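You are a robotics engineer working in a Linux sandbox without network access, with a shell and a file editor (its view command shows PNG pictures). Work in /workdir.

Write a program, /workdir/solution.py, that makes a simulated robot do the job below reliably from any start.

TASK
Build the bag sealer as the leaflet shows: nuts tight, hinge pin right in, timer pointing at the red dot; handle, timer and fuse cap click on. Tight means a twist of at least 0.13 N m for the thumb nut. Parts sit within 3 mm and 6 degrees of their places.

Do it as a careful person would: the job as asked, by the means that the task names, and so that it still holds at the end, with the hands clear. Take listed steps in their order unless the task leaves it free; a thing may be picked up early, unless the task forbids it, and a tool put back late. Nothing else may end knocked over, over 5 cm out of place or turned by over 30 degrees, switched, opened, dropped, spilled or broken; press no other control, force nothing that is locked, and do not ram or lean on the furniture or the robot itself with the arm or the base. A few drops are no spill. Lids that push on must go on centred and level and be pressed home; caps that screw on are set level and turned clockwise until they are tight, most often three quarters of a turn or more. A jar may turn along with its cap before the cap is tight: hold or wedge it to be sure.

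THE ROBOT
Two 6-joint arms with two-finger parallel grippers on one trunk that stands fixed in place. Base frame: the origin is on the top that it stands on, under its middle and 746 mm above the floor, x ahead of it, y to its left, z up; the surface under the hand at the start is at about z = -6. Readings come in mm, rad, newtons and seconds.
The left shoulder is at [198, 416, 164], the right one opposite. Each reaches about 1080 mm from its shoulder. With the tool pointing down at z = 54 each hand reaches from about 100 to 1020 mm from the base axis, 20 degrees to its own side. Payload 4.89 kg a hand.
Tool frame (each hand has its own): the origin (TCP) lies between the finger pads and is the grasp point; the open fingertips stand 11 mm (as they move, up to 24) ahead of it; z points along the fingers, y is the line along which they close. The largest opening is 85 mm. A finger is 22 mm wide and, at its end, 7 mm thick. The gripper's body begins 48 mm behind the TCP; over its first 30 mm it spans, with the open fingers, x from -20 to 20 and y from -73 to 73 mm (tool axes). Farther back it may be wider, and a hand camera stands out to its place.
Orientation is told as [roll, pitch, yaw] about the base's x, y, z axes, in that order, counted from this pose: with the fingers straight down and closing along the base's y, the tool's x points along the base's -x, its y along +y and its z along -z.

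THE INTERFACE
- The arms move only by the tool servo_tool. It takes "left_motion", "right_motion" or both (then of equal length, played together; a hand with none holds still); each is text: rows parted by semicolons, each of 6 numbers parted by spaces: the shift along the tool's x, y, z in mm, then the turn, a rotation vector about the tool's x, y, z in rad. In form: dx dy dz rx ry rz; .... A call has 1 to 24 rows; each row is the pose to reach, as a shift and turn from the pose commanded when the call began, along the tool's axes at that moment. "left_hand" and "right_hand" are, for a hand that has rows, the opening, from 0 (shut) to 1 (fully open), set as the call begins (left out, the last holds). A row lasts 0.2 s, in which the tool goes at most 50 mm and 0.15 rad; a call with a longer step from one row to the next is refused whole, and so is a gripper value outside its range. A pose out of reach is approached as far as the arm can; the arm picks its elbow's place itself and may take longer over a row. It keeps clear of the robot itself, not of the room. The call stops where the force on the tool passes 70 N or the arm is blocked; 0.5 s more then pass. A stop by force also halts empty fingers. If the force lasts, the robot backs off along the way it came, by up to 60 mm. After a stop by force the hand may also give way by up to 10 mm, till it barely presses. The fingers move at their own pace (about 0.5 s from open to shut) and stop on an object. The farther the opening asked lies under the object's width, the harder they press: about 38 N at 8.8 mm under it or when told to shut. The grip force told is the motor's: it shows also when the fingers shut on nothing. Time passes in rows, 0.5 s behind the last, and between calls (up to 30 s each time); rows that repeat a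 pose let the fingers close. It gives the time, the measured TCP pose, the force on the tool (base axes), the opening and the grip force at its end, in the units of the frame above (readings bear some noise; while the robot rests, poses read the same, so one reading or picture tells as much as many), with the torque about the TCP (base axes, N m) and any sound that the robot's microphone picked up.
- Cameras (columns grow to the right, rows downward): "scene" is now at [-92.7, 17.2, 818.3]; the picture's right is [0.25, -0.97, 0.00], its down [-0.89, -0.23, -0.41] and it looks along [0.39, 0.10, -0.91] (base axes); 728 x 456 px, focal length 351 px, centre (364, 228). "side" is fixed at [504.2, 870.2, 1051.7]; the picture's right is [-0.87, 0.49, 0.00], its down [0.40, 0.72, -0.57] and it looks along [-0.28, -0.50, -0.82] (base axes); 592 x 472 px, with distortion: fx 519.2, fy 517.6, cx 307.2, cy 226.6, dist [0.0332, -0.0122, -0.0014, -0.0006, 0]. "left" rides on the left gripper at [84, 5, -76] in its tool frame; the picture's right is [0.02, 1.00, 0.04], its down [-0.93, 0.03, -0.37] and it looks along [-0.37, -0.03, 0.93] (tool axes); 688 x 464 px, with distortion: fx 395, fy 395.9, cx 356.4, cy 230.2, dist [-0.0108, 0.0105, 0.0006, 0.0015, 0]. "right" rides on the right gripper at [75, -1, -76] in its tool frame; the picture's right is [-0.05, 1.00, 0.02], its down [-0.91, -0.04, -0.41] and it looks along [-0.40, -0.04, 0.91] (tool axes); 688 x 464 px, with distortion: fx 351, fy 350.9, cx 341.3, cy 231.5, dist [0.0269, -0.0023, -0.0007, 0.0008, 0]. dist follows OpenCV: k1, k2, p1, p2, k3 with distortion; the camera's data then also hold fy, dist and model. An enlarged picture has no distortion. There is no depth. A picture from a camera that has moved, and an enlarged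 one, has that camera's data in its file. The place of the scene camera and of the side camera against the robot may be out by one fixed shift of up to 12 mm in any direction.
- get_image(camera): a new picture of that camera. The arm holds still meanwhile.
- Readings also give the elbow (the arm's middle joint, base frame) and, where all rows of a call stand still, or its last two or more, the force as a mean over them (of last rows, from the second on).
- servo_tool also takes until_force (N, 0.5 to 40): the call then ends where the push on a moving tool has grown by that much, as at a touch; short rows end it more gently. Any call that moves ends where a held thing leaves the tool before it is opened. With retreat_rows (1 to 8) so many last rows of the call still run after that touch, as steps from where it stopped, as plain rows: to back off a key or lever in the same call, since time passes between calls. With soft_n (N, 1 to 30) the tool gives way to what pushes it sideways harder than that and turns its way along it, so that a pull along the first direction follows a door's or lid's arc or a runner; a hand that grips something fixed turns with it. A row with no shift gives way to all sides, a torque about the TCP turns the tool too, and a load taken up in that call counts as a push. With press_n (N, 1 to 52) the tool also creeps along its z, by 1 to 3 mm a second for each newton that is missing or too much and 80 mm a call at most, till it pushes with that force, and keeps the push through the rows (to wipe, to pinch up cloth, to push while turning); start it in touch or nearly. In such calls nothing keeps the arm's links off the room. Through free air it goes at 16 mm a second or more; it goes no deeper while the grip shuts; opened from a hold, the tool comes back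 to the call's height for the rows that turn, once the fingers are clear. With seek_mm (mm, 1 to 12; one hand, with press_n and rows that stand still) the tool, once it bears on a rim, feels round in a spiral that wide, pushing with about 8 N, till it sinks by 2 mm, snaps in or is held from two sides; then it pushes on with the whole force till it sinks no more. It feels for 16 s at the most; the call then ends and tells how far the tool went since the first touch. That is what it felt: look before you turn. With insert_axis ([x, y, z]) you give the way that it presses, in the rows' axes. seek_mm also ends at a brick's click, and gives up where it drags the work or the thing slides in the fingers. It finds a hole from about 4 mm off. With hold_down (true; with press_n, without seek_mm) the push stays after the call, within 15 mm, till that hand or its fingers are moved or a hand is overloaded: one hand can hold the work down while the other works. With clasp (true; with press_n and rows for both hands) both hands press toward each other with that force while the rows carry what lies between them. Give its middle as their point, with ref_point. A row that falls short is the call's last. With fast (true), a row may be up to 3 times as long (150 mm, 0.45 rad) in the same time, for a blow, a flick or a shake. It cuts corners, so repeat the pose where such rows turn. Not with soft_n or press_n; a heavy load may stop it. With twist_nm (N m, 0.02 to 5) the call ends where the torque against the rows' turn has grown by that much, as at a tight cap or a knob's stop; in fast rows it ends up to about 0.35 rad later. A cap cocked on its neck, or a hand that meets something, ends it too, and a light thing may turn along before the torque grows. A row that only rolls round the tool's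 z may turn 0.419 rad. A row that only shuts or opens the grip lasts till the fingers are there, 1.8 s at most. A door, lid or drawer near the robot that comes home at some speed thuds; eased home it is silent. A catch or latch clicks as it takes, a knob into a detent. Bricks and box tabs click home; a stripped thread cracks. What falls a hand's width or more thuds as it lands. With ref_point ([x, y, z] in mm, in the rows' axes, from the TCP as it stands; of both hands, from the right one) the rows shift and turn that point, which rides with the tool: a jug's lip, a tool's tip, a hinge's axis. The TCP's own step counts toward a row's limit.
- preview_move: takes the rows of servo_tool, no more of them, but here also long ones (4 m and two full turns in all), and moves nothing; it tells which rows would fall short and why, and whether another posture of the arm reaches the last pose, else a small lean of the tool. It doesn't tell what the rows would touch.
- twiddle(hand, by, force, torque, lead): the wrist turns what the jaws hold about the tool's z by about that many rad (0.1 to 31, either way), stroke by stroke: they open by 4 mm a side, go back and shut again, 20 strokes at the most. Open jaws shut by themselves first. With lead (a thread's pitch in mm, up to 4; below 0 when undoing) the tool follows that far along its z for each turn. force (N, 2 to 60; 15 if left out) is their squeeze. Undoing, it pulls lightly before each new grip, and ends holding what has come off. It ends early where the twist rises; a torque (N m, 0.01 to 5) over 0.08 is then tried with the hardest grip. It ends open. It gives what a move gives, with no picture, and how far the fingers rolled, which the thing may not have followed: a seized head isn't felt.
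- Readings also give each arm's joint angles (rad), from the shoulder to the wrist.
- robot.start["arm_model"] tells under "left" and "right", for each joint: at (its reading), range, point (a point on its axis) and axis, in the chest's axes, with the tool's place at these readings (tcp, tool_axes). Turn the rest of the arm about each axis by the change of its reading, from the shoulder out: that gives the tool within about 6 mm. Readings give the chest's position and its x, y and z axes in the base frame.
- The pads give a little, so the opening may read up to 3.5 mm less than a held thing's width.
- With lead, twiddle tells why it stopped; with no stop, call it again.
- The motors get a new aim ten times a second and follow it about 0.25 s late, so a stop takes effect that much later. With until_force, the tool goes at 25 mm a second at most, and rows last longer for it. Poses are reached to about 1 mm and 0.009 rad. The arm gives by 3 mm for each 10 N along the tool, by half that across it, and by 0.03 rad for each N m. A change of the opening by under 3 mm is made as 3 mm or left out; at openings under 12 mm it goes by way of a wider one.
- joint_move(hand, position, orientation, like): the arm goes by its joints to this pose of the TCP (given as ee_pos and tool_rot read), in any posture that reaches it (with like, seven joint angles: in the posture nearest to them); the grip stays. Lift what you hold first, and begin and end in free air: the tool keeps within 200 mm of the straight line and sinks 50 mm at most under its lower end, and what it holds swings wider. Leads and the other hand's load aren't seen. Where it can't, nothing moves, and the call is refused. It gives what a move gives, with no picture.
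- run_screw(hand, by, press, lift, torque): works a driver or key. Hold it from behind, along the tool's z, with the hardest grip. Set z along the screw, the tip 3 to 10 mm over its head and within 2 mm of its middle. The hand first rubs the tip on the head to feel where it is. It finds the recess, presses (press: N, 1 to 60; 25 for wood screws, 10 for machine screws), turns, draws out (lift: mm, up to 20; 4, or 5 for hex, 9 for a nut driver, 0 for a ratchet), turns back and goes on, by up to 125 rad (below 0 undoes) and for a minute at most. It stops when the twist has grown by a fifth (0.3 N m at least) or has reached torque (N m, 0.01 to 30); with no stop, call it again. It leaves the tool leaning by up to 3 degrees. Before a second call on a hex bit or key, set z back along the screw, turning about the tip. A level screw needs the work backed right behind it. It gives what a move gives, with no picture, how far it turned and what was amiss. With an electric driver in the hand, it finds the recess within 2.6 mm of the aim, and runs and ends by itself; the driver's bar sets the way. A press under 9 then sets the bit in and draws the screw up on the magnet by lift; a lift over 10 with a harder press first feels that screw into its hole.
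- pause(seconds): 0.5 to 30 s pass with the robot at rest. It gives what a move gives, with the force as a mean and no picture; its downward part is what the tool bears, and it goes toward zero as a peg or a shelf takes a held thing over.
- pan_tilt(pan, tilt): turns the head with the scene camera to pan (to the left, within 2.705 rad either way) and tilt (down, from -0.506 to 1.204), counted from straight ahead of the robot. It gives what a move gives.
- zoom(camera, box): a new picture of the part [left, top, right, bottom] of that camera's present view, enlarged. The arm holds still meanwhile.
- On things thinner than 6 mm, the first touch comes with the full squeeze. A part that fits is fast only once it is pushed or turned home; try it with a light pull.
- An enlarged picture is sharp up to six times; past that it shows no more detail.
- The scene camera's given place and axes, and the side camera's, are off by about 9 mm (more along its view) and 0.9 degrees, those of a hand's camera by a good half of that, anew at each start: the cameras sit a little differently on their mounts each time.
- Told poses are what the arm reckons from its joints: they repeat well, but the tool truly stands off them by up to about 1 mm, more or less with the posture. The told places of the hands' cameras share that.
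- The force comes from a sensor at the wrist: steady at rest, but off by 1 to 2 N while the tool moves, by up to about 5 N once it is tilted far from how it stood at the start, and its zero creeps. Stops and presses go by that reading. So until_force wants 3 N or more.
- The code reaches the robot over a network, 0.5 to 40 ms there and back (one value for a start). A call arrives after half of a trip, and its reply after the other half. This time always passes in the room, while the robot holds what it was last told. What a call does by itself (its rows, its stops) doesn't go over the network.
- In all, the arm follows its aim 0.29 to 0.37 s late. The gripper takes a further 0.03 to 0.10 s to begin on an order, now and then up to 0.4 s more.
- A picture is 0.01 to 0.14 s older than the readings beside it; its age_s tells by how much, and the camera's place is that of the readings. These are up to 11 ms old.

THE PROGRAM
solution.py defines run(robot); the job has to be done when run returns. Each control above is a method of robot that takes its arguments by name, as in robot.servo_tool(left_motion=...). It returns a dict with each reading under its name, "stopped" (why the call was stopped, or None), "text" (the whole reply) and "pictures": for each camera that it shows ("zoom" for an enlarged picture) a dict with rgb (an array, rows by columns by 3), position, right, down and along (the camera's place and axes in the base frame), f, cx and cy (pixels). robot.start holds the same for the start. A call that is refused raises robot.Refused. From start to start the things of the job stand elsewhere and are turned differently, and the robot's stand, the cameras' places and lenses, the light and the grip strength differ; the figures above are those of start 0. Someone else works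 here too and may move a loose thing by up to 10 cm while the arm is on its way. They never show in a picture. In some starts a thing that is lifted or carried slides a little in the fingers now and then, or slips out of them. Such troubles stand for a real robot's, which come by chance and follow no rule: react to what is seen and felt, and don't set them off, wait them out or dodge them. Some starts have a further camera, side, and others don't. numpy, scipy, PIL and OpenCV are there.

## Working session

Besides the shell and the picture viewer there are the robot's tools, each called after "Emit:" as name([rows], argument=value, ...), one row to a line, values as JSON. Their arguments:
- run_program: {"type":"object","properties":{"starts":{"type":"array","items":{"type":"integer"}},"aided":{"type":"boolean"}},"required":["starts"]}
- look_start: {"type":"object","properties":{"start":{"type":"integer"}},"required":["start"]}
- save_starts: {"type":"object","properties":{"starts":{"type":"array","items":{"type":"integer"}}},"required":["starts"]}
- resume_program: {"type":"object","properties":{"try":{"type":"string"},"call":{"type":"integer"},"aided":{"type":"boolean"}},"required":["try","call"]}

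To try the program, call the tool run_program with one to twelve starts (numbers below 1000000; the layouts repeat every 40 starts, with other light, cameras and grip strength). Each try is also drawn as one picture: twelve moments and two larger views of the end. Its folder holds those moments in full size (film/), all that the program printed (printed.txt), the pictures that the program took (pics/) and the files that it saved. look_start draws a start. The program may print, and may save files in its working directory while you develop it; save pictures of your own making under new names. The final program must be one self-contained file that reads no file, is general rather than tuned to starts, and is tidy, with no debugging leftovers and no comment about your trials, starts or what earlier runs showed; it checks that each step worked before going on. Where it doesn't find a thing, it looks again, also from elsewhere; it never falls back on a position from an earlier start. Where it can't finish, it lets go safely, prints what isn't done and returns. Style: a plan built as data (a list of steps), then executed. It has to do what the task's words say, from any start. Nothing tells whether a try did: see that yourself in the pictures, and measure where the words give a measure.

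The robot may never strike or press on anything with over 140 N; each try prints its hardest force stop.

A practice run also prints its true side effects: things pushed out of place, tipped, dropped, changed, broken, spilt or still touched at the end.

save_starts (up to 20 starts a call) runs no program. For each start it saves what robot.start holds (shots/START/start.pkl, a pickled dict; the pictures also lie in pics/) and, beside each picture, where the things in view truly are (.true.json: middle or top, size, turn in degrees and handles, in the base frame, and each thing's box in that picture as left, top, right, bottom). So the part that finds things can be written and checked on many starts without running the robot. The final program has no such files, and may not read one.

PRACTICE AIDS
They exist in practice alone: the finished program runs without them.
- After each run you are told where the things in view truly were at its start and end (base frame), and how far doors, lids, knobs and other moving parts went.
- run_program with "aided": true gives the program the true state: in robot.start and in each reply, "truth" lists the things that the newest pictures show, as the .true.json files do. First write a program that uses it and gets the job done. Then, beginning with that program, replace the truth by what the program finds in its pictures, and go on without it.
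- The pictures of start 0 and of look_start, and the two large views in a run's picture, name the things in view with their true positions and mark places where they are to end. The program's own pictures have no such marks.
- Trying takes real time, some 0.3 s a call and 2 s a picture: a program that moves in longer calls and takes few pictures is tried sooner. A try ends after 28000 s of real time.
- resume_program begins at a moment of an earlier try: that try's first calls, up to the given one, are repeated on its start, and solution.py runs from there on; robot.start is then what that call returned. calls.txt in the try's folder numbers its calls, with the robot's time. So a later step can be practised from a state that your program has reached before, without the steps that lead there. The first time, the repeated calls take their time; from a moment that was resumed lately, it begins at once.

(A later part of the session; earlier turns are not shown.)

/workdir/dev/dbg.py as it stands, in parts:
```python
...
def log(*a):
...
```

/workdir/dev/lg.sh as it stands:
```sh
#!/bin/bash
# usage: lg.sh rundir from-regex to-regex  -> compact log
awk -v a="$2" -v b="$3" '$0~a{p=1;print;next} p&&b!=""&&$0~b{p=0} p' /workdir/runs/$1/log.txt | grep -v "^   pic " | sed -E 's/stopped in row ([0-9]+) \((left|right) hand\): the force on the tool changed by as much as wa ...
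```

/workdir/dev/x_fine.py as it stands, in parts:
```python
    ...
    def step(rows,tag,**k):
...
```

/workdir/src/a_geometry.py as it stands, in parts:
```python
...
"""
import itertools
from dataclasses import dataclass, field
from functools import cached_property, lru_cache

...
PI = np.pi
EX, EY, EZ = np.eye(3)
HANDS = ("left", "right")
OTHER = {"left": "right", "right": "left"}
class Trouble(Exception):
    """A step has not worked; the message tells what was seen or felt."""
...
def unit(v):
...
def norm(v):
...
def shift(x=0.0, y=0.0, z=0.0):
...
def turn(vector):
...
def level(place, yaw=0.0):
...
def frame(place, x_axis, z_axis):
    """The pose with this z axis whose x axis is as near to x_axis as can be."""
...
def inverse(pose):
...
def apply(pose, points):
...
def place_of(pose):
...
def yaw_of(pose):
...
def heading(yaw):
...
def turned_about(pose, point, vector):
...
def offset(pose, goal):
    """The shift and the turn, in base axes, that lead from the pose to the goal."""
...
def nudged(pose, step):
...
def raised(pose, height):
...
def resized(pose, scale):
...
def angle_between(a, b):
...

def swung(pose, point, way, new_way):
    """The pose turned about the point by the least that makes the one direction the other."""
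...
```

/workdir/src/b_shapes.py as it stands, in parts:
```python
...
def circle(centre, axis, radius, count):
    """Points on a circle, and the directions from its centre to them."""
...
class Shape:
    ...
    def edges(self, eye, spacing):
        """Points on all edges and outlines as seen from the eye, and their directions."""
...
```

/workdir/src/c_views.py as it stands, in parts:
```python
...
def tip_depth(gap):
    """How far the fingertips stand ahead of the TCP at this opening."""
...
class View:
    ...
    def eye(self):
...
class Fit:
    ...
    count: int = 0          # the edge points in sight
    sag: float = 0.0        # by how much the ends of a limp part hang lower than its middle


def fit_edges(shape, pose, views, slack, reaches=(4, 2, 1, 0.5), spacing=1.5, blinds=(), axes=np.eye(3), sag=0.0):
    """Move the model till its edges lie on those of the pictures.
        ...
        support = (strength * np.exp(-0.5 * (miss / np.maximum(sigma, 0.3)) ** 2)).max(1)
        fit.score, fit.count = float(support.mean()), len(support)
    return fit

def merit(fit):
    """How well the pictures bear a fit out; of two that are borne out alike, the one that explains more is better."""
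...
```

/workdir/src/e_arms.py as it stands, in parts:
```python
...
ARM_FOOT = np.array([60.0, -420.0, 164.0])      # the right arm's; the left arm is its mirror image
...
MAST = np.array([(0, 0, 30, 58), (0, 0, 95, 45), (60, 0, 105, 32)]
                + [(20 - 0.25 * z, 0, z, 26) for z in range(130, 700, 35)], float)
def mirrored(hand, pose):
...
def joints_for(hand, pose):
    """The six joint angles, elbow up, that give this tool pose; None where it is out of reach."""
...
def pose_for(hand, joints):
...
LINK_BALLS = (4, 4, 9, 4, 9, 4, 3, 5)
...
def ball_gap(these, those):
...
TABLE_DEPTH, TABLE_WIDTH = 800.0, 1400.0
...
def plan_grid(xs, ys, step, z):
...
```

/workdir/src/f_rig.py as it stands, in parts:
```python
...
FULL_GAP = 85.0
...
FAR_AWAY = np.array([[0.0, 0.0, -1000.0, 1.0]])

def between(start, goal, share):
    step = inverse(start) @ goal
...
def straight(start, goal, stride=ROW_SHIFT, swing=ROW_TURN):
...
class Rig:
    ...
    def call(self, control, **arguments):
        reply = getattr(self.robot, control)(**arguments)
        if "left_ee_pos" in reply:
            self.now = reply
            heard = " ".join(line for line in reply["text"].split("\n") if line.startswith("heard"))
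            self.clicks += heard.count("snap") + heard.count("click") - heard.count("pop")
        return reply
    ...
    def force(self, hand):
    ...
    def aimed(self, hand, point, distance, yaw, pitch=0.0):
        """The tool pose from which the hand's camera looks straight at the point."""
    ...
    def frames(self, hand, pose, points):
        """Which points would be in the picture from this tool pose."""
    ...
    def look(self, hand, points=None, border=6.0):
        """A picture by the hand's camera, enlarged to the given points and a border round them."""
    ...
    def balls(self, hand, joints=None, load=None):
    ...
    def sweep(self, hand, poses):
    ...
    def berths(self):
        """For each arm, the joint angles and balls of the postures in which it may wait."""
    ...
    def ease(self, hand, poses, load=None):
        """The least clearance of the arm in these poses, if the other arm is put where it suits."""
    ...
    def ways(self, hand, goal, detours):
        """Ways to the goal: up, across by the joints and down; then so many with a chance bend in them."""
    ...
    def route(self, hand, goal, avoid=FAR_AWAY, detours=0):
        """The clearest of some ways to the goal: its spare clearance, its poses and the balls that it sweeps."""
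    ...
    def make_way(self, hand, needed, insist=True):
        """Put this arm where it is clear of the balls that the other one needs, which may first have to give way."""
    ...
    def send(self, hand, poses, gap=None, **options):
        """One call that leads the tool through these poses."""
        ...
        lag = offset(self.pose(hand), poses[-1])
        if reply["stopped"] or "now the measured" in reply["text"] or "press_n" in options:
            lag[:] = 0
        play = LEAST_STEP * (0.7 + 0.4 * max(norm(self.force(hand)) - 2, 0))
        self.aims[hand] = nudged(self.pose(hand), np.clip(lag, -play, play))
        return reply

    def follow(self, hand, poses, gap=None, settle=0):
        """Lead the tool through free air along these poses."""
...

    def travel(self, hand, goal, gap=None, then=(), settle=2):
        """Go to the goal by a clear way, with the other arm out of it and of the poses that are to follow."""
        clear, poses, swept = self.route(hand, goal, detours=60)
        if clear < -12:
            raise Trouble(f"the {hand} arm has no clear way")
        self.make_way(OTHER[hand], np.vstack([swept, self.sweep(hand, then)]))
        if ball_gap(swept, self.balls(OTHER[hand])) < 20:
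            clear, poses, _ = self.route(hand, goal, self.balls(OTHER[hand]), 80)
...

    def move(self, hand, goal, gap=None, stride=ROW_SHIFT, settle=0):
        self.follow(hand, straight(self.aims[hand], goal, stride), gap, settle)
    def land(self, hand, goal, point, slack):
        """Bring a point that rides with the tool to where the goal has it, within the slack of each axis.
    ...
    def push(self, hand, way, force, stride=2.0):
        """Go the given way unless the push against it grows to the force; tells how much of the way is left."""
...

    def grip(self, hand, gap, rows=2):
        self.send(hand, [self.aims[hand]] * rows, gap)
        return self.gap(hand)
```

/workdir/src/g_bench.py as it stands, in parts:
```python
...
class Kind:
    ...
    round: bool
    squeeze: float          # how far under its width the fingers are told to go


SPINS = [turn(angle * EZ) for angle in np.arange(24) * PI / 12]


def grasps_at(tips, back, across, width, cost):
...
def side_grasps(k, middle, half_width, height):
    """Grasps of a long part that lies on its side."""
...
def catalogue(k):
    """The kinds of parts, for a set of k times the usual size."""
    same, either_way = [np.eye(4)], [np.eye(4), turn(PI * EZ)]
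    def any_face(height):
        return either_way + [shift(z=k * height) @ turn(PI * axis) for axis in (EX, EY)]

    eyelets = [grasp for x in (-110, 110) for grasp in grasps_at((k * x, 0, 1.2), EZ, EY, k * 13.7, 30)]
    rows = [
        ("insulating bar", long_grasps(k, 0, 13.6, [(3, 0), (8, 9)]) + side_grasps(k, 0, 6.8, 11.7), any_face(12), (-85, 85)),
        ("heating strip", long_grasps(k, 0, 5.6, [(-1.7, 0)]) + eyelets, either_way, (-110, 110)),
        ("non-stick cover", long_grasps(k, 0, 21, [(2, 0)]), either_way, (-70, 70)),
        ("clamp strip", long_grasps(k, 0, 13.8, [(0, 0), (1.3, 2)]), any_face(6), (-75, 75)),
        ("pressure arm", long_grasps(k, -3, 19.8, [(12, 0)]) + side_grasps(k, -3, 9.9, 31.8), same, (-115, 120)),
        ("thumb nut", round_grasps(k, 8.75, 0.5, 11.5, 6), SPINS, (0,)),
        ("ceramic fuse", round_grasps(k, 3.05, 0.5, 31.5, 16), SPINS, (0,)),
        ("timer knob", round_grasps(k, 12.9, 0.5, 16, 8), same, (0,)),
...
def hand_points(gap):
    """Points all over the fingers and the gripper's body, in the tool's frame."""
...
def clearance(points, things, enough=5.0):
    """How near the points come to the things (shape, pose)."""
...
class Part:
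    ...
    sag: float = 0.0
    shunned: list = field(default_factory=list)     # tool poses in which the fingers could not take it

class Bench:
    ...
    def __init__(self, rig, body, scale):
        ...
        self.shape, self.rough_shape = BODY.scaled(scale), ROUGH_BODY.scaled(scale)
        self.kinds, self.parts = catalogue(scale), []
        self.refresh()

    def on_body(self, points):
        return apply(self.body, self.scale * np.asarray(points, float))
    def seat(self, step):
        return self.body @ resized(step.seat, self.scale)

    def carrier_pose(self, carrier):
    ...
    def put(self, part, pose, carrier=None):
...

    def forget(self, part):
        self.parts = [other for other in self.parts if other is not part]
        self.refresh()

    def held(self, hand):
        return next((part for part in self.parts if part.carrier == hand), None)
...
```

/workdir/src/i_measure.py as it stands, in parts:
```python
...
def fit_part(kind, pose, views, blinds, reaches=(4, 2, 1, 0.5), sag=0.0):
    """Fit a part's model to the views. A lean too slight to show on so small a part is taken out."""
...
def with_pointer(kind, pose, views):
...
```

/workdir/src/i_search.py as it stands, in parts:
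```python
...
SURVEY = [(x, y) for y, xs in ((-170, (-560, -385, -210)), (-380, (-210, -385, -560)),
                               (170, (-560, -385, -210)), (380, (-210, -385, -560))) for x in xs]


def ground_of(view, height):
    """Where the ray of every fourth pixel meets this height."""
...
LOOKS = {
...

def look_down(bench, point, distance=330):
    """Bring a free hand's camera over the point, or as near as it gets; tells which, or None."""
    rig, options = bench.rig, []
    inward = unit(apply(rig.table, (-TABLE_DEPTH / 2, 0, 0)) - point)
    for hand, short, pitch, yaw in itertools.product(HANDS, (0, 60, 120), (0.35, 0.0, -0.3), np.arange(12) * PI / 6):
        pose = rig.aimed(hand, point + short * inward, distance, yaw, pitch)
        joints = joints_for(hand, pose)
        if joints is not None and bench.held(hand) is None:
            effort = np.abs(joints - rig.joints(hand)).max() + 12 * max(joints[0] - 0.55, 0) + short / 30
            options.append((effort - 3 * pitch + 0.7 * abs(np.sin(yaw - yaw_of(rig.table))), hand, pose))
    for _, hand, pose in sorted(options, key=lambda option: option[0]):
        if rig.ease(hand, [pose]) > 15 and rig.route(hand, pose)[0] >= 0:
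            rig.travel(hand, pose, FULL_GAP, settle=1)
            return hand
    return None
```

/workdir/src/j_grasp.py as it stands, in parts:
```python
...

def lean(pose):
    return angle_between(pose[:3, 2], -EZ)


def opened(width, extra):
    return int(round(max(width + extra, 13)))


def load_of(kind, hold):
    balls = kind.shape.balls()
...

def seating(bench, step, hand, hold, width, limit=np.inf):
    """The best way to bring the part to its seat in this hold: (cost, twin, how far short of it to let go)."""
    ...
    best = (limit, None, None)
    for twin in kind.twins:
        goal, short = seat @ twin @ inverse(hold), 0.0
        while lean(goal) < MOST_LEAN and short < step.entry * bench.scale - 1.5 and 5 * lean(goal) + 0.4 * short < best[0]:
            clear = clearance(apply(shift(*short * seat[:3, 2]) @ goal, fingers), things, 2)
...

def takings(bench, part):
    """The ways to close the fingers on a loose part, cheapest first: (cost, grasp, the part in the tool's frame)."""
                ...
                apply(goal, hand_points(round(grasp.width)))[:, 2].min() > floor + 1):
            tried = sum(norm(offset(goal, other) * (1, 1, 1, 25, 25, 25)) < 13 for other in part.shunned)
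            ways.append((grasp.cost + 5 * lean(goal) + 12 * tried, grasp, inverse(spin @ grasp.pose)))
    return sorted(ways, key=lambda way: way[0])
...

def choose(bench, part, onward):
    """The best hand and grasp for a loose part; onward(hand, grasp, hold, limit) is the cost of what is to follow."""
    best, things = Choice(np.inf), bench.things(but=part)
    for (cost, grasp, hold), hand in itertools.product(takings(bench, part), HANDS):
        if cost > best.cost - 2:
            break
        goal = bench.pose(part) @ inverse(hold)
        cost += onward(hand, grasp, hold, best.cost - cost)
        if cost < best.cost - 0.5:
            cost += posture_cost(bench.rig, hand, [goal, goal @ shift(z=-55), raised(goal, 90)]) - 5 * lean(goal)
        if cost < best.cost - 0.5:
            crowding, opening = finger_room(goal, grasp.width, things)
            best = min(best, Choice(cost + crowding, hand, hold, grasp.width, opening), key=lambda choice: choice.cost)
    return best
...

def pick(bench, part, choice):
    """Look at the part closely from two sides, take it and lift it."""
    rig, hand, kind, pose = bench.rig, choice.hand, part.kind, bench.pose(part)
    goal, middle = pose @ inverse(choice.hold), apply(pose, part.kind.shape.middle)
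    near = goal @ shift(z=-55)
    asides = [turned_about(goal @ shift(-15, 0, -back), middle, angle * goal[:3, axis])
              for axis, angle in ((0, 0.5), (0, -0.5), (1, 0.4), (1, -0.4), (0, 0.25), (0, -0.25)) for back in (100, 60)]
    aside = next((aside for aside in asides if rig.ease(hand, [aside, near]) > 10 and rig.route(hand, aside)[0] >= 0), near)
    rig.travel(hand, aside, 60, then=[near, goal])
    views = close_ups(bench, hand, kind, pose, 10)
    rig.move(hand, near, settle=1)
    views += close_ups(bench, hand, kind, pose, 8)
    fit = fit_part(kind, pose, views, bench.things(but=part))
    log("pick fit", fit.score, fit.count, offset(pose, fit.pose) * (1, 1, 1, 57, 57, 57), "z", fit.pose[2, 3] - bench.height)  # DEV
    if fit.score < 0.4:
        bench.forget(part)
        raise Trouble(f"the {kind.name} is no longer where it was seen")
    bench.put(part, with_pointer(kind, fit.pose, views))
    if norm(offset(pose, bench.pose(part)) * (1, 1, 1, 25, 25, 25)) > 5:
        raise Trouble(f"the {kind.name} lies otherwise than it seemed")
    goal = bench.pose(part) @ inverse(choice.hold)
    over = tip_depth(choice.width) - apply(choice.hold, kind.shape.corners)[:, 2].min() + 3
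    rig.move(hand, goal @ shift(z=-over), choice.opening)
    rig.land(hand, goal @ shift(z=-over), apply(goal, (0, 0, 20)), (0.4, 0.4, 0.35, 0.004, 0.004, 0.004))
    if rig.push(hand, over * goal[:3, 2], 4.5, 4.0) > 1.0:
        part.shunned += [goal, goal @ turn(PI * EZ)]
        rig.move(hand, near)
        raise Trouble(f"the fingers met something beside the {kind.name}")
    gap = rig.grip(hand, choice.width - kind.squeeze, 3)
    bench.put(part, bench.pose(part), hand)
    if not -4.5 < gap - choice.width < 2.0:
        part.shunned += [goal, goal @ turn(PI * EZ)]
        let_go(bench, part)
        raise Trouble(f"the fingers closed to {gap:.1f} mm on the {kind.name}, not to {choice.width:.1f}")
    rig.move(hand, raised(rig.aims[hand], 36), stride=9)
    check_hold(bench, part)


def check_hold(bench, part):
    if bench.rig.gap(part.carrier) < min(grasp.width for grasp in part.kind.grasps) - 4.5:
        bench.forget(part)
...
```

```bash
cd /workdir && cat > /tmp/ed.py <<'E'
def sub(p,a,b,n=1):
    p='/workdir/src/'+p; s=open(p).read()
    assert s.count(a)>=1,(p,a)
    assert n==0 or s.count(a)==n,(p,a,s.count(a))
    open(p,'w').write(s.replace(a,b))
def cut(p,a,b,new):
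    p='/workdir/src/'+p; s=open(p).read(); i=s.index(a); j=s.index(b,i+1) if b else len(s)
    open(p,'w').write(s[:i]+new+s[j:])
E
cp /tmp/ed.py dev/ed.py; cd dev; python3 - <<'E'
from ed import *
# fits tell their weakest direction
sub('c_views.py','''    sag: float = 0.0        # by how much the ends of a limp part hang lower than its middle
''','''    sag: float = 0.0        # by how much the ends of a limp part hang lower than its middle
    weakest: float = 0.0    # the score of the edges that fix the least certain direction
''')
sub('c_views.py','''        fit.score, fit.count = float(support.mean()), len(support)
''','''        facing = (normals[:, 0] @ fit.pose[:3, :3]) ** 4 + 1e-6
        fit.score, fit.count, fit.weakest = support.mean(), len(support), (support @ facing / facing.sum(0)).min()
''')
# rig
sub('f_rig.py''','''        if reply["stopped"] or "now the measured" in reply["text"] or "press_n" in options:''','''        if reply["stopped"] or "now the measured" in reply["text"]:''')
sub('f_rig.py','''    def travel(self, hand, goal, gap=None, then=(), settle=2):
        """Go to the goal by a clear way, with the other arm out of it and of the poses that are to follow."""
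''','''    def travel(self, hand, goal, gap=None, then=(), settle=2, alone=False):
        """Go to the goal by a clear way. Unless this arm moves alone, the other first clears it and the poses to follow."""
''')
sub('f_rig.py','''        self.make_way(OTHER[hand], np.vstack([swept, self.sweep(hand, then)]))
''','''        if not alone:
            self.make_way(OTHER[hand], np.vstack([swept, self.sweep(hand, then)]))
''')
sub('f_rig.py','''    def move(self, hand, goal''','''    def withdraw(self, hand):
        """Bring the arm to one of its waiting postures, high over the table."""
        for index in self.dice.permutation(len(self.berths[hand])):
            joints = self.berths[hand][index][0]
            if -1.2 < joints[0] < 0.1:
                clear, poses, _ = self.route(hand, pose_for(hand, joints), self.balls(OTHER[hand]), 15)
                if clear >= 0:
                    return self.follow(hand, poses)

    def move(self, hand, goal''')
sub('f_rig.py','''    def grip(self, hand''','''    def bear(self, hand, way, force, done):
        """Push ever harder along the way, giving in sideways, till done() or up to the force; then ease off."""
        zero = self.force(hand)
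        for _ in range(30):
            load = self.force(hand) - zero
            if done() or -load @ way > force - 3:
                break
            if self.send(hand, [shift(*1.6 * way + 0.1 * (load - (load @ way) * way)) @ self.aims[hand]])["stopped"]:
                break
        self.send(hand, straight(self.aims[hand], self.pose(hand), 8))

    def wiggle(self, hand, way):
        """Feel round in a small circle while going this much farther."""
        aim = shift(*way) @ self.aims[hand]
        self.send(hand, [shift(*aside) @ aim for aside in circle(0, unit(way), 1.3, 7)[0]] + [aim])

    def grip(self, hand''')
sub('f_rig.py','''        self.send(hand, [self.aims[hand]] * rows, gap)
        return self.gap(hand)''','''        self.send(hand, [self.aims[hand]] * rows, gap)
        return self.gap(hand)

    def release(self, hand, back=35):
        """Open the fingers a little and draw them back."""
        self.grip(hand, opened(self.gap(hand), 7))
        self.move(hand, self.aims[hand] @ shift(z=-back), stride=12)''')
sub('f_rig.py','def grip(self, hand, gap, rows=2):\n        self.send(hand, [self.aims[hand]] * rows, gap)','def grip(self, hand, gap):\n        self.send(hand, [self.aims[hand]] * 3, gap)')
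cut('j_grasp.py','def opened','def load_of','')
sub('f_rig.py','def between(start','''def opened(width, extra):
    return int(round(max(width + extra, 13)))


def between(start''')
# bench
sub('g_bench.py','''    def any_face(height):
        return either_way + [shift(z=k * height) @ turn(PI * axis) for axis in (EX, EY)]
''','''
    def any_face(twins, height):
        return twins + [shift(z=k * height) @ turn(PI * EX) @ twin for twin in twins]
''')
sub('g_bench.py','''side_grasps(k, 0, 6.8, 11.7), any_face(12), (-85, 85)),''','''side_grasps(k, 0, 6.8, 11.7),
         any_face(either_way, 12), (-85, 85)),''')
sub('g_bench.py','''[(0, 0), (1.3, 2)]), any_face(6), (-75, 75)),''','''[(0, 0), (1.3, 2)]) + side_grasps(k, 0, 6.9, 6),
         any_face(either_way, 6), (-75, 75)),''')
sub('g_bench.py','11.5, 6), SPINS,','11.5, 6), any_face(SPINS, 12),')
sub('g_bench.py','31.5, 16), SPINS,','31.5, 16), any_face(SPINS, 32),')
sub('g_bench.py','''    squeeze: float          # how far under its width the fingers are told to go
''','''    squeeze: float          # how far under its width the fingers are told to go

    @property
    def spins(self):
        return len(self.twins) >= len(SPINS)
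''')
sub('g_bench.py','''        self.kinds, self.parts = catalogue(scale), []
''','''        self.kinds, self.parts = catalogue(scale), []
        self.lost = {}          # by kind, where a part went missing
        self.boards = []        # balls round the places where parts were first found
''')
sub('g_bench.py','''        return self.body @ resized(step.seat, self.scale)
''','''        base = next((level(place_of(self.pose(part)), yaw_of(self.pose(part)))
                     for part in self.parts if part.kind.name == step.on), self.body)
        return base @ resized(step.seat, self.scale)
''')
sub('g_bench.py','''    def forget(self, part):
''','''    def forget(self, part):
        self.lost[part.kind.name] = place_of(self.pose(part))
''')
sub('g_bench.py','''    def held(self, hand):''','''    def missing(self, name):
        return sum(step.name == name for step in PLAN) - sum(part.kind.name == name for part in self.parts)

    def held(self, hand):''')
# search
sub('i_search.py','''(380, (-210, -385, -560))) for x in xs]
''','''(380, (-210, -385, -560))) for x in xs]
OUTSKIRTS = [(x, y) for y, xs in ((0, (-600, -380)), (-270, (-300, -480, -690)), (-540, (-650, -400, -150)),
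                                  (270, (-300, -480, -690)), (540, (-650, -400, -150))) for x in xs]
''')
cut('i_search.py','def look_down',None,'''def look_down(bench, point, distance=330):
    """Bring a free hand's camera over the point, or as near as it gets; tells which."""
    rig, options = bench.rig, []
    inward = unit(apply(rig.table, (-TABLE_DEPTH / 2, 0, 0)) - point) * (1, 1, 0)
    for hand, short, pitch, yaw in itertools.product(HANDS, (0, 60, 120), (0.35, 0.0, -0.3), np.arange(12) * PI / 6):
        pose = rig.aimed(hand, point + short * inward, distance, yaw, pitch)
        joints = joints_for(hand, pose)
        if joints is not None and bench.held(hand) is None:
            effort = np.abs(joints - rig.joints(hand)).max() + 12 * max(joints[0] - 0.55, 0) + short / 30
            options.append((effort - 3 * pitch + 0.7 * abs(np.sin(yaw - yaw_of(rig.table))), hand, pose))
    for _, hand, pose in sorted(options, key=lambda option: option[0]):
        if rig.frames(hand, pose, [point]).all() and rig.ease(hand, [pose]) > 15 and rig.route(hand, pose)[0] >= 0:
            rig.travel(hand, pose, FULL_GAP, then=[raised(pose, -0.3 * distance)], settle=1)
            return hand
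    raise Trouble("no hand's camera gets over the place")


def look_again(bench, hand, point, way):
    """Swing the hand round the point, along this level way if it can, for a view from another side."""
    rig = bench.rig
    poses = [turned_about(rig.pose(hand), point, angle * axis)
             for axis in (np.cross(way, EZ), way) for angle in (0.55, -0.55, 0.35, -0.35)]
    for pose in sorted(poses, key=lambda pose: lean(pose) > 0.8):
        if rig.ease(hand, [pose]) > 15 and rig.route(hand, pose)[0] >= 0 and (
                ball_gap(rig.sweep(hand, [pose]), rig.clutter) > 10):
            return rig.travel(hand, pose, settle=1)


def rests(kind, hint):
    """The poses in which a part may lie at the hint's place."""
    if kind.round:
        turns = [np.eye(4), turn(PI * EX)] + [spin @ turn(PI / 2 * EY) for spin in SPINS[::2]]
    else:
        rolls = {round(grasp.pose[1, 2]) for grasp in kind.grasps}
        turns = [turn(yaw * EZ) @ turn(roll * PI / 2 * EX) for roll in rolls for yaw in (0, PI)[:1 + (len(kind.twins) == 1)]]
    poses = [turned @ shift(*-kind.shape.middle) for turned in turns]
    return [hint @ raised(pose, -apply(pose, kind.shape.corners)[:, 2].min()) for pose in poses]


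def recognise(bench, kinds, hint, views):
    """The kind and the fit that best explain what the views show at the hint's place."""
    blinds, found = bench.things(), []
    for kind in kinds:
        rough = [fit_edges(kind.shape, pose, views, (6, 6, 6, 0.03, 0.03, 0.2), (7, 5, 3, 2, 1), 2, blinds)
                 for pose in rests(kind, hint)]
        found += [(kind, fit_part(kind, fit.pose, views, blinds, (2, 1, 0.5), fit.sag)) for fit in sorted(rough, key=merit)[-4:]]
    log("  rivals", [(k.name[:4], round(float(f.pose[2, 2]), 1), round(float(f.score), 2), f.count) for k, f in sorted(found, key=lambda f: -merit(f[1]))[:5]])  # DEV
    kind, fit = max(found, key=lambda rival: merit(rival[1]) * (1 + 0.02 * rival[1].pose[2, 2]))
    fit.pose = with_pointer(kind, max((fit.pose @ twin for twin in kind.twins), key=lambda pose: pose[2, 2]), views)
    return kind, fit


def examine(bench, name, hint):
    """Look closely from two sides at a place where a part of this kind may lie, and note the part if it is there."""
    kinds = [bench.kinds[other] for other in LOOKS if LOOKS[other][0][2] is LOOKS[name][0][2]]
    pose = rests(bench.kinds[name], hint)[0]
    point = apply(pose, bench.kinds[name].shape.middle)
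    hand = look_down(bench, point, 240 if kinds[0].round else 300)
    views = [bench.rig.look(hand, apply(pose, bench.kinds[name].shape.corners), 22)]
    kind, fit = recognise(bench, kinds, hint, views)
    if fit.score > 0.35:
        look_again(bench, hand, point, unit((fit.pose[:3, 2] + 0.2 * fit.pose[:3, 1]) * (1, 1, 0)))
        kind, fit = recognise(bench, kinds, hint, views + close_ups(bench, hand, kind, fit.pose, 14))
    aside = norm((apply(fit.pose, kind.shape.middle) - point)[:2])
    low = apply(fit.pose, kind.shape.corners)[:, 2].min()
    log("EXAMINED", name, "->", kind.name, fit.score, fit.weakest, fit.count, "aside", aside, "low", low - bench.height, "up", fit.pose[2, :3], "sag", fit.sag)  # DEV
    if fit.score > 0.5 and aside < 14 and bench.height - 3 < low < hint[2, 3] + 22 and bench.missing(kind.name):
        bench.put(Part(kind, fit.pose, sag=fit.sag), fit.pose)


def take_stock(bench, views, on_body):
    """Examine what these pictures show of the parts that are missing."""
    for name in filter(bench.missing, LOOKS):
        for score, hint in itertools.islice(Chart(bench, views, on_body).hints(name), bench.missing(name) + 3):
            log("hint", name, score, place_of(hint))  # DEV
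            if score > 0.52 and bench.missing(name) and clearance(apply(hint, [(0, 0, 5)]), bench.things()[1:]) > 0:
                with suppress(Trouble):
                    examine(bench, name, hint)


def search(bench, names):
    """Look for the missing parts of these kinds: where they got lost, then over the boards, then all over the table."""
    rig = bench.rig
    rounds = [[(*bench.lost[name][:2] + aside, bench.height) for aside in hoop(60)[1::3]] for name in names if name in bench.lost]
    rounds += [apply(rig.table, [(x, y, 0) for x, y in stations]) for stations in (SURVEY, OUTSKIRTS)]
    for points in rounds:
        views = []
        for point in points:
            with suppress(Trouble):
                views.append(rig.look(look_down(bench, np.array(point))))
        for on_body in (False, True):
            take_stock(bench, views, on_body)
            if not any(map(bench.missing, names)):
                return
''')
sub('a_geometry.py','import itertools\n','import itertools\nfrom contextlib import suppress\n')
sub('a_geometry.py','def swung(','''def lean(pose):
    return angle_between(pose[:3, 2], -EZ)


def swung(''')
cut('j_grasp.py','def lean(','def load_of','')
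# Refused -> Trouble
sub('f_rig.py','''        reply = getattr(self.robot, control)(**arguments)
''','''        try:
            reply = getattr(self.robot, control)(**arguments)
        except self.robot.Refused as refusal:
            raise Trouble(f"{control} was refused: {refusal}") from refusal
''')
# grasp
sub('j_grasp.py','def seating(bench, step, hand, hold, width, limit=np.inf):','def seating(bench, step, hand, hold, width, limit=np.inf, twins=None):')
sub('j_grasp.py','for twin in kind.twins:','for twin in twins or kind.twins:')
sub('j_grasp.py','short < step.entry * bench.scale - 1.5 and','short < step.safe * bench.scale and')
sub('j_grasp.py','''def takings(bench, part):''','''EXCHANGES = [level((x, y, z), yaw) for z in (170, 250) for x in (330, 250, 410) for y in (0, 120, -120)
             for yaw in np.arange(12) * PI / 6]


def handing(bench, step, hand, hold, width, limit=np.inf):
    """The best way to pass a long part to the other hand for seating: (cost, the part's pose then, that hand's choice)."""
    rig, kind, taker, own = bench.rig, bench.kinds[step.name], OTHER[hand], inverse(hold)
    best = (limit, None, None)
    for grasp in kind.grasps:
        apart, other = grasp.pose[0, 3] - own[0, 3], inverse(grasp.pose)
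        if kind.round or grasp.pose[0, 0] * apart < 50 or own[0, 0] * apart > 0 or grasp.pose[:3, 2] @ own[:3, 2] > 0.5:
            continue
        onward = grasp.cost + seating(bench, step, taker, other, grasp.width, best[0])[0]
        tilt = swung(shift(*-kind.shape.middle), np.zeros(3), grasp.pose[:3, 2] + own[:3, 2], -EZ)
        for place in EXCHANGES:
            giving, taking = place @ tilt @ own, place @ tilt @ grasp.pose
            if onward + 8.5 < best[0] and mirrored(hand, giving)[1, 2] > 0:
                cost = onward + posture_cost(rig, hand, [giving, giving @ shift(z=-70)], load_of(kind, hold))
                if cost + 4 < best[0]:
                    cost += posture_cost(rig, taker, [taking, taking @ shift(z=-70)])
                    links = [rig.sweep(side, [pose])[:sum(LINK_BALLS)] for side, pose in ((hand, giving), (taker, taking))]
                    if cost < best[0] and ball_gap(*links) > 30:
                        best = cost, place @ tilt, Choice(cost, taker, other, grasp.width, opened(grasp.width, 12))
    return best


def bare_places(bench, kind):
    """Level poses on the table that are well away from the body, the boards and the robot's feet, the handiest first."""
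    rig = bench.rig
    leaflet = np.c_[apply(rig.leaflet, [(90, y, 0) for y in (-140, 0, 140)]), np.full(3, 110)]
    taken = np.vstack([*bench.boards, rig.clutter, leaflet, MAST[0]] + [(*ARM_FOOT * (1, side, 0), 110) for side in (-1, 1)])
    points = apply(rig.table, plan_grid((-660, -130), (-560, 561), 40, 0)).reshape(-1, 3)
    places = []
    for yaw in np.arange(12) * PI / 6:
        covered = points[:, None] + np.linspace(-1, 1, 5)[:, None] * kind.shape.corners[:, 0].max() * heading(yaw)
        room = (norm(covered[:, :, None, :2] - taken[:, :2]) - taken[:, 3]).min((1, 2))
        costs = np.maximum(90 - room, 0) + 0.05 * norm(points - place_of(bench.body))
        places += [(costs[index], level(points[index], yaw)) for index in np.argsort(costs)[:15] if room[index] > 12]
    return [place for _, place in sorted(places, key=lambda place: place[0])]


def laying(bench, kind, hand, hold):
    """The best way to set a held part down on the table, upright if that can be: (cost, its pose there)."""
    back = -hold[2, :3]
    side = unit(back * (kind.round, 1, 0) + 1e-6 * EY)
    for cost, up in ((0, EZ), (25, side), (70, -EZ)):
        pose = inverse(frame(kind.shape.middle, np.roll(up, 1) if kind.round else EX, up))
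        pose = raised(pose, -apply(pose, kind.shape.corners)[:, 2].min())
        if lean(pose @ inverse(hold)) < MOST_LEAN:
            for place in bare_places(bench, kind):
                tool = place @ pose @ inverse(hold)
                if posture_cost(bench.rig, hand, [tool, raised(tool, 90)], load_of(kind, hold)) < 12:
                    return cost + 5 * lean(tool), place @ pose
    return np.inf, None


def takings(bench, part):''')
cut('j_grasp.py','def choose(','        if cost < best.cost - 0.5:','''def choose(bench, part, onward):
    """The best hand and grasp for a loose part; onward(hand, hold, width, limit) is the cost of what is to follow."""
    best, things, known = Choice(np.inf), bench.things(but=part), {}
    for (cost, grasp, hold), hand in itertools.product(takings(bench, part), HANDS):
        if cost > best.cost - 2:
            break
        goal = bench.pose(part) @ inverse(hold)
        if joints_for(hand, goal) is None:
            continue
        if (hand, grasp) not in known or not part.kind.spins:
            known[hand, grasp] = onward(hand, hold, grasp.width, best.cost - cost)[0]
        cost += known[hand, grasp]
''')
cut('j_grasp.py','def pick(',None,'''def pick(bench, part, choice):
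    """Look at the part closely from two sides, take it from the table or from the other hand, and lift it."""
    rig, hand, kind, pose, giver = bench.rig, choice.hand, part.kind, bench.pose(part), part.carrier
    goal, middle = pose @ inverse(choice.hold), apply(pose, part.kind.shape.middle)
    near, avoid = goal @ shift(z=-55), rig.balls(giver) if giver in HANDS else FAR_AWAY
    asides = [turned_about(goal @ shift(-15, 0, -back), middle, angle * goal[:3, axis])
              for axis, angle in ((0, 0.5), (0, -0.5), (1, 0.4), (1, -0.4), (0, 0.25), (0, -0.25), (0, 0)) for back in (100, 60)]
    aside = next((aside for aside in asides if rig.ease(hand, [aside, near]) > 10 and rig.route(hand, aside, avoid)[0] >= 0
                  and clearance(apply(aside, hand_points(60)), bench.things(), 8) >= 8), near)
    rig.travel(hand, aside, 60, then=[near, goal], alone=giver in HANDS)
    views = close_ups(bench, hand, kind, pose, 10)
    rig.move(hand, near, settle=1)
    views += close_ups(bench, hand, kind, pose, 8)
    fit = fit_part(kind, pose, views, bench.things(but=part), sag=part.sag)
    log("pick fit", fit.score, fit.weakest, fit.count, offset(pose, fit.pose) * (1, 1, 1, 57, 57, 57), "z", fit.pose[2, 3] - bench.height, "sag", fit.sag)  # DEV
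    if fit.score < 0.45 or fit.weakest < 0.25:
        if giver not in HANDS:
            bench.forget(part)
        raise Trouble("it is no longer where it was seen")
    part.sag = fit.sag
    bench.put(part, with_pointer(kind, fit.pose, views))
    if norm(offset(pose, bench.pose(part)) * (1, 1, 1, 25, 25, 25)) > 5:
        raise Trouble("it lies otherwise than it seemed")
    goal = bench.pose(part) @ inverse(choice.hold)
    over = tip_depth(choice.width) - apply(choice.hold, kind.shape.corners)[:, 2].min() + 3
    rig.move(hand, goal @ shift(z=-over), choice.opening)
    rig.land(hand, goal @ shift(z=-over), apply(goal, (0, 0, 20)), (0.4, 0.4, 0.35, 0.004, 0.004, 0.004))
    part.shunned += [goal, goal @ turn(PI * EZ)]
    if rig.push(hand, over * goal[:3, 2], 4.5, 4.0) > 1.3:
        rig.move(hand, near)
        raise Trouble("the fingers met something beside it")
    gap = rig.grip(hand, choice.width - kind.squeeze)
    if not -4.5 < gap - choice.width < 2.0:
        rig.release(hand)
        raise Trouble(f"the fingers closed to {gap:.1f} mm, not to {choice.width:.1f}")
    bench.put(part, bench.pose(part), hand)
    if giver in HANDS:
        rig.release(giver, 70)
    if rig.push(hand, 36 * EZ, 9, 9.0) > 8:
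        let_go(bench, part)
        raise Trouble("it does not come up")


def let_go(bench, part, carrier="table"):
    hand = part.carrier
    bench.put(part, bench.pose(part), carrier)
    bench.rig.release(hand)


def set_down(bench, part):
    """Lay the held part on a bare place of the table."""
    rig, hand = bench.rig, part.carrier
    _, pose = laying(bench, part.kind, hand, part.local)
    if pose is None:
        raise Trouble(f"there is no place to set the {part.kind.name} down")
    rig.travel(hand, raised(pose, 30) @ inverse(part.local), then=[pose @ inverse(part.local)])
    rig.push(hand, -36 * EZ, 4, 2.0)
    rig.move(hand, raised(rig.pose(hand), 1.2))
    let_go(bench, part)


def lying_over(bench, part):
    """Another loose part that lies across this one, if there is any."""
    outline = apply(bench.pose(part), part.kind.shape.edges(1000 * EZ, 4)[0])
    above = np.vstack([outline + height * EZ for height in (6, 14, 22, 30)])
    return next((other for other in bench.parts if other is not part and other.carrier == "table"
                 and clearance(above, [(other.kind.shape, bench.pose(other))]) < -1), None)


def fetch(bench, part, step):
    """Pick the part up: so that it can be seated, else passed on, else laid down in a better way."""
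    upper = lying_over(bench, part)
    purposes = [] if upper else [partial(seating, bench, step), partial(handing, bench, step)]
    part = upper or part
    for onward in purposes + [lambda hand, hold, *_: laying(bench, part.kind, hand, hold)]:
        choice = choose(bench, part, onward)
        log("choice", part.kind.name, choice.cost, choice.hand, choice.opening, None if choice.hold is None else (apply(inverse(choice.hold), (0, 0, tip_depth(choice.width))), choice.hold[2, :3]))  # DEV
        if choice.hand:
            pick(bench, part, choice)
            return set_down(bench, part) if upper else None
    raise Trouble(f"neither hand can get at the {part.kind.name}")
''')
sub('a_geometry.py','cached_property, lru_cache','cached_property, lru_cache, partial')
sub('j_grasp.py','''            tried = sum(norm(offset(goal, other) * (1, 1, 1, 25, 25, 25)) < 13 for other in part.shunned)
            ways.append((grasp.cost + 5 * lean(goal) + 12 * tried,''','''            tried = sum((goal[:3, 1] @ other[:3, 1]) ** 2 * np.exp(-norm(offset(goal, other)[:3]) / 8) for other in part.shunned)
            ways.append((grasp.cost + 5 * lean(goal) + 12 * tried,''')
sub('j_grasp.py','part.shunned += [goal, goal @ turn(PI * EZ)]','part.shunned.append(goal)')
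sub('g_bench.py','# tool poses in which the fingers could not take it','# tool poses in which the fingers have been at it before')
sub('f_rig.py','''        self.aims[hand] = nudged(self.pose(hand), np.clip(lag, -play, play))
''','''        self.aims[hand] = nudged(self.pose(hand), np.clip(lag, -play, play))
        if "left the tool" in (reply["stopped"] or "") and len(self.loads[hand]):
            raise Trouble("it has slipped out of the fingers")
''')
E
```

```text
(no output)
```

```bash
cd /workdir && for r in 11 14 17 5 6; do W=400 dev/lg.sh 011_start$r "======= non-stick" "======= cer" | grep -oE "gap=[0-9.]+/[0-9.]+|^part.*|^misfit.*|^choice [^ ]* [a-z]* [0-9.]*" | uniq | tr '\n' ' ' | sed 's/gap=//g; s/  */ /g' | cut -c1-900; echo; done
```

```text
choice 1.894 left 19.531 85.3/0.2 60.0/0.1 60.0/0.2 28.7/0.1 28.7/0.0 28.7/0.1 19.7/17.7 19.7/17.4 19.7/18.1 85.3/0.0 part 0.614 3311 [-0.14 0.19 -0.36 0.8 -0.87 -0.01] 5.178 19.7/17.3 part 0.773 3275 [-0.42 0.1 -0.63 -0.86 0.62 -0.12] 6.139 19.7/17.4 19.7/18.0 19.7/17.1 19.7/17.9 19.7/17.6 misfit [-0.51 -0.28 -4.8 -0.51 -0.26 -4.9 ] [0.16 0.05 0.01] 27.3/0.0 27.3/0.1 part 0.829 3905 [-0.1 0.19 0.38 -0.7 0.01 0.16] 0.024 misfit [-0.61 -0.26 0.93 -0.61 -0.62 0.84] [-0.54 0.04 -0.16] 

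choice 4.317 right 20.48 20.8/0.0 60.0/0.1 29.2/0.0 29.2/0.1 20.4/20.7 20.4/20.6 20.4/19.9 84.8/0.1 part 0.495 3134 [-0.3 0.05 0.66 0.1 -1.03 -0.02] 6.567 20.4/20.2 part 0.566 3151 [-0.39 0.39 -0.27 0.07 -0.94 0.03] 5.915 20.4/20.2 20.4/20.4 20.4/20.3 20.4/19.7 20.4/19.9 misfit [ 0. -0.27 -4.93 0. -0.05 -3.9 ] [-0. 0.43 -0.09] 27.1/0.1 part 0.851 3725 [ 0.27 -0.05 0.84 -0.41 0.41 0.05] -0.032 misfit [ 0.32 -0.27 0.68 0.32 0.09 0.72] [-0.42 0.02 -0.15] 

choice 1.237 left 19.565 85.2/0.0 60.0/0.1 60.0/0.0 60.0/0.1 28.8/0.1 28.8/0.0 19.6/19.1 19.6/18.8 85.2/0.1 part 0.671 3362 [-0.49 0.01 -0.08 -0.72 -0.19 0.18] 5.656 19.6/18.8 part 0.725 3359 [-0.18 0.3 -0.06 0.95 -0.02 0.02] 5.961 19.6/18.5 19.6/19.3 19.6/19.2 misfit [-0.02 0.09 -5.65 -0.02 0.07 -5.38] [-0.03 0.12 0.01] 27.1/0.1 27.1/0.0 part 0.808 4120 [ 0.06 0.15 -0.52 0.04 -0.21 -0.02] -0.019 misfit [-0.08 0.26 1.08 -0.08 0.2 0.88] [-0.07 -0.09 0.02] 

choice 2.162 left 20.271 85.2/0.0 60.0/0.0 28.8/0.0 28.8/0.1 28.8/0.0 20.4/18.2 20.4/17.7 20.4/17.5 85.2/0.1 part 0.657 3474 [-0.33 -0.4 -0.14 -0.75 -0.93 -0.07] 5.578 20.0/17.7 part 0.686 3332 [-0.02 -0.6 -0.08 -0.06 -2.25 0.78] 3.253 20.0/17.5 20.0/18.1 20.0/17.4 20.0/17.6 20.0/17.4 20.0/17.7 misfit [-0.48 0.54 -0.87 -0.47 0.48 -0.1 ] [-0.1 0.33 0.03] 26.8/0.0 part 0.718 3601 [-0.53 0.74 1.25 0.84 1.32 -0.24] 1.548 misfit [-0.97 0.1 1.11 -0.94 -0.58 -1.25] [ 0.74 -1. 0.3 ] 

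choice 1.703 right 20.733 60.1/0.2 60.1/0.1 30.0/0.0 30.0/0.1 20.7/16.9 20.7/17.5 20.7/0.0 20.7/17.0 85.0/0.1 part 0.572 3175 [-0.62 -0.6 0.11 0. -1.31 0.09] 6.555 20.7/16.8 part 0.575 3140 [-0.85 0.1 0.07 0. -4.79 -0.15] 0.651 20.7/17.6 20.7/17.1 20.7/18.0 20.7/17.3 20.7/17.5 20.7/17.0 20.7/17.3 20.7/17.4 20.7/17.1 20.7/17.7 20.7/17.3 misfit [1.36 0.09 0.17 1.36 0.21 0.57] [ 0.02 0.17 -0.05] 28.5/0.1 part 0.745 3518 [-0.88 0.23 -0.39 0.03 1.43 0.21] 1.873 misfit [ 0.37 -0.41 0.97 0.41 0.23 -2.1 ] [ 0.07 -1.27 -0.26] 
```

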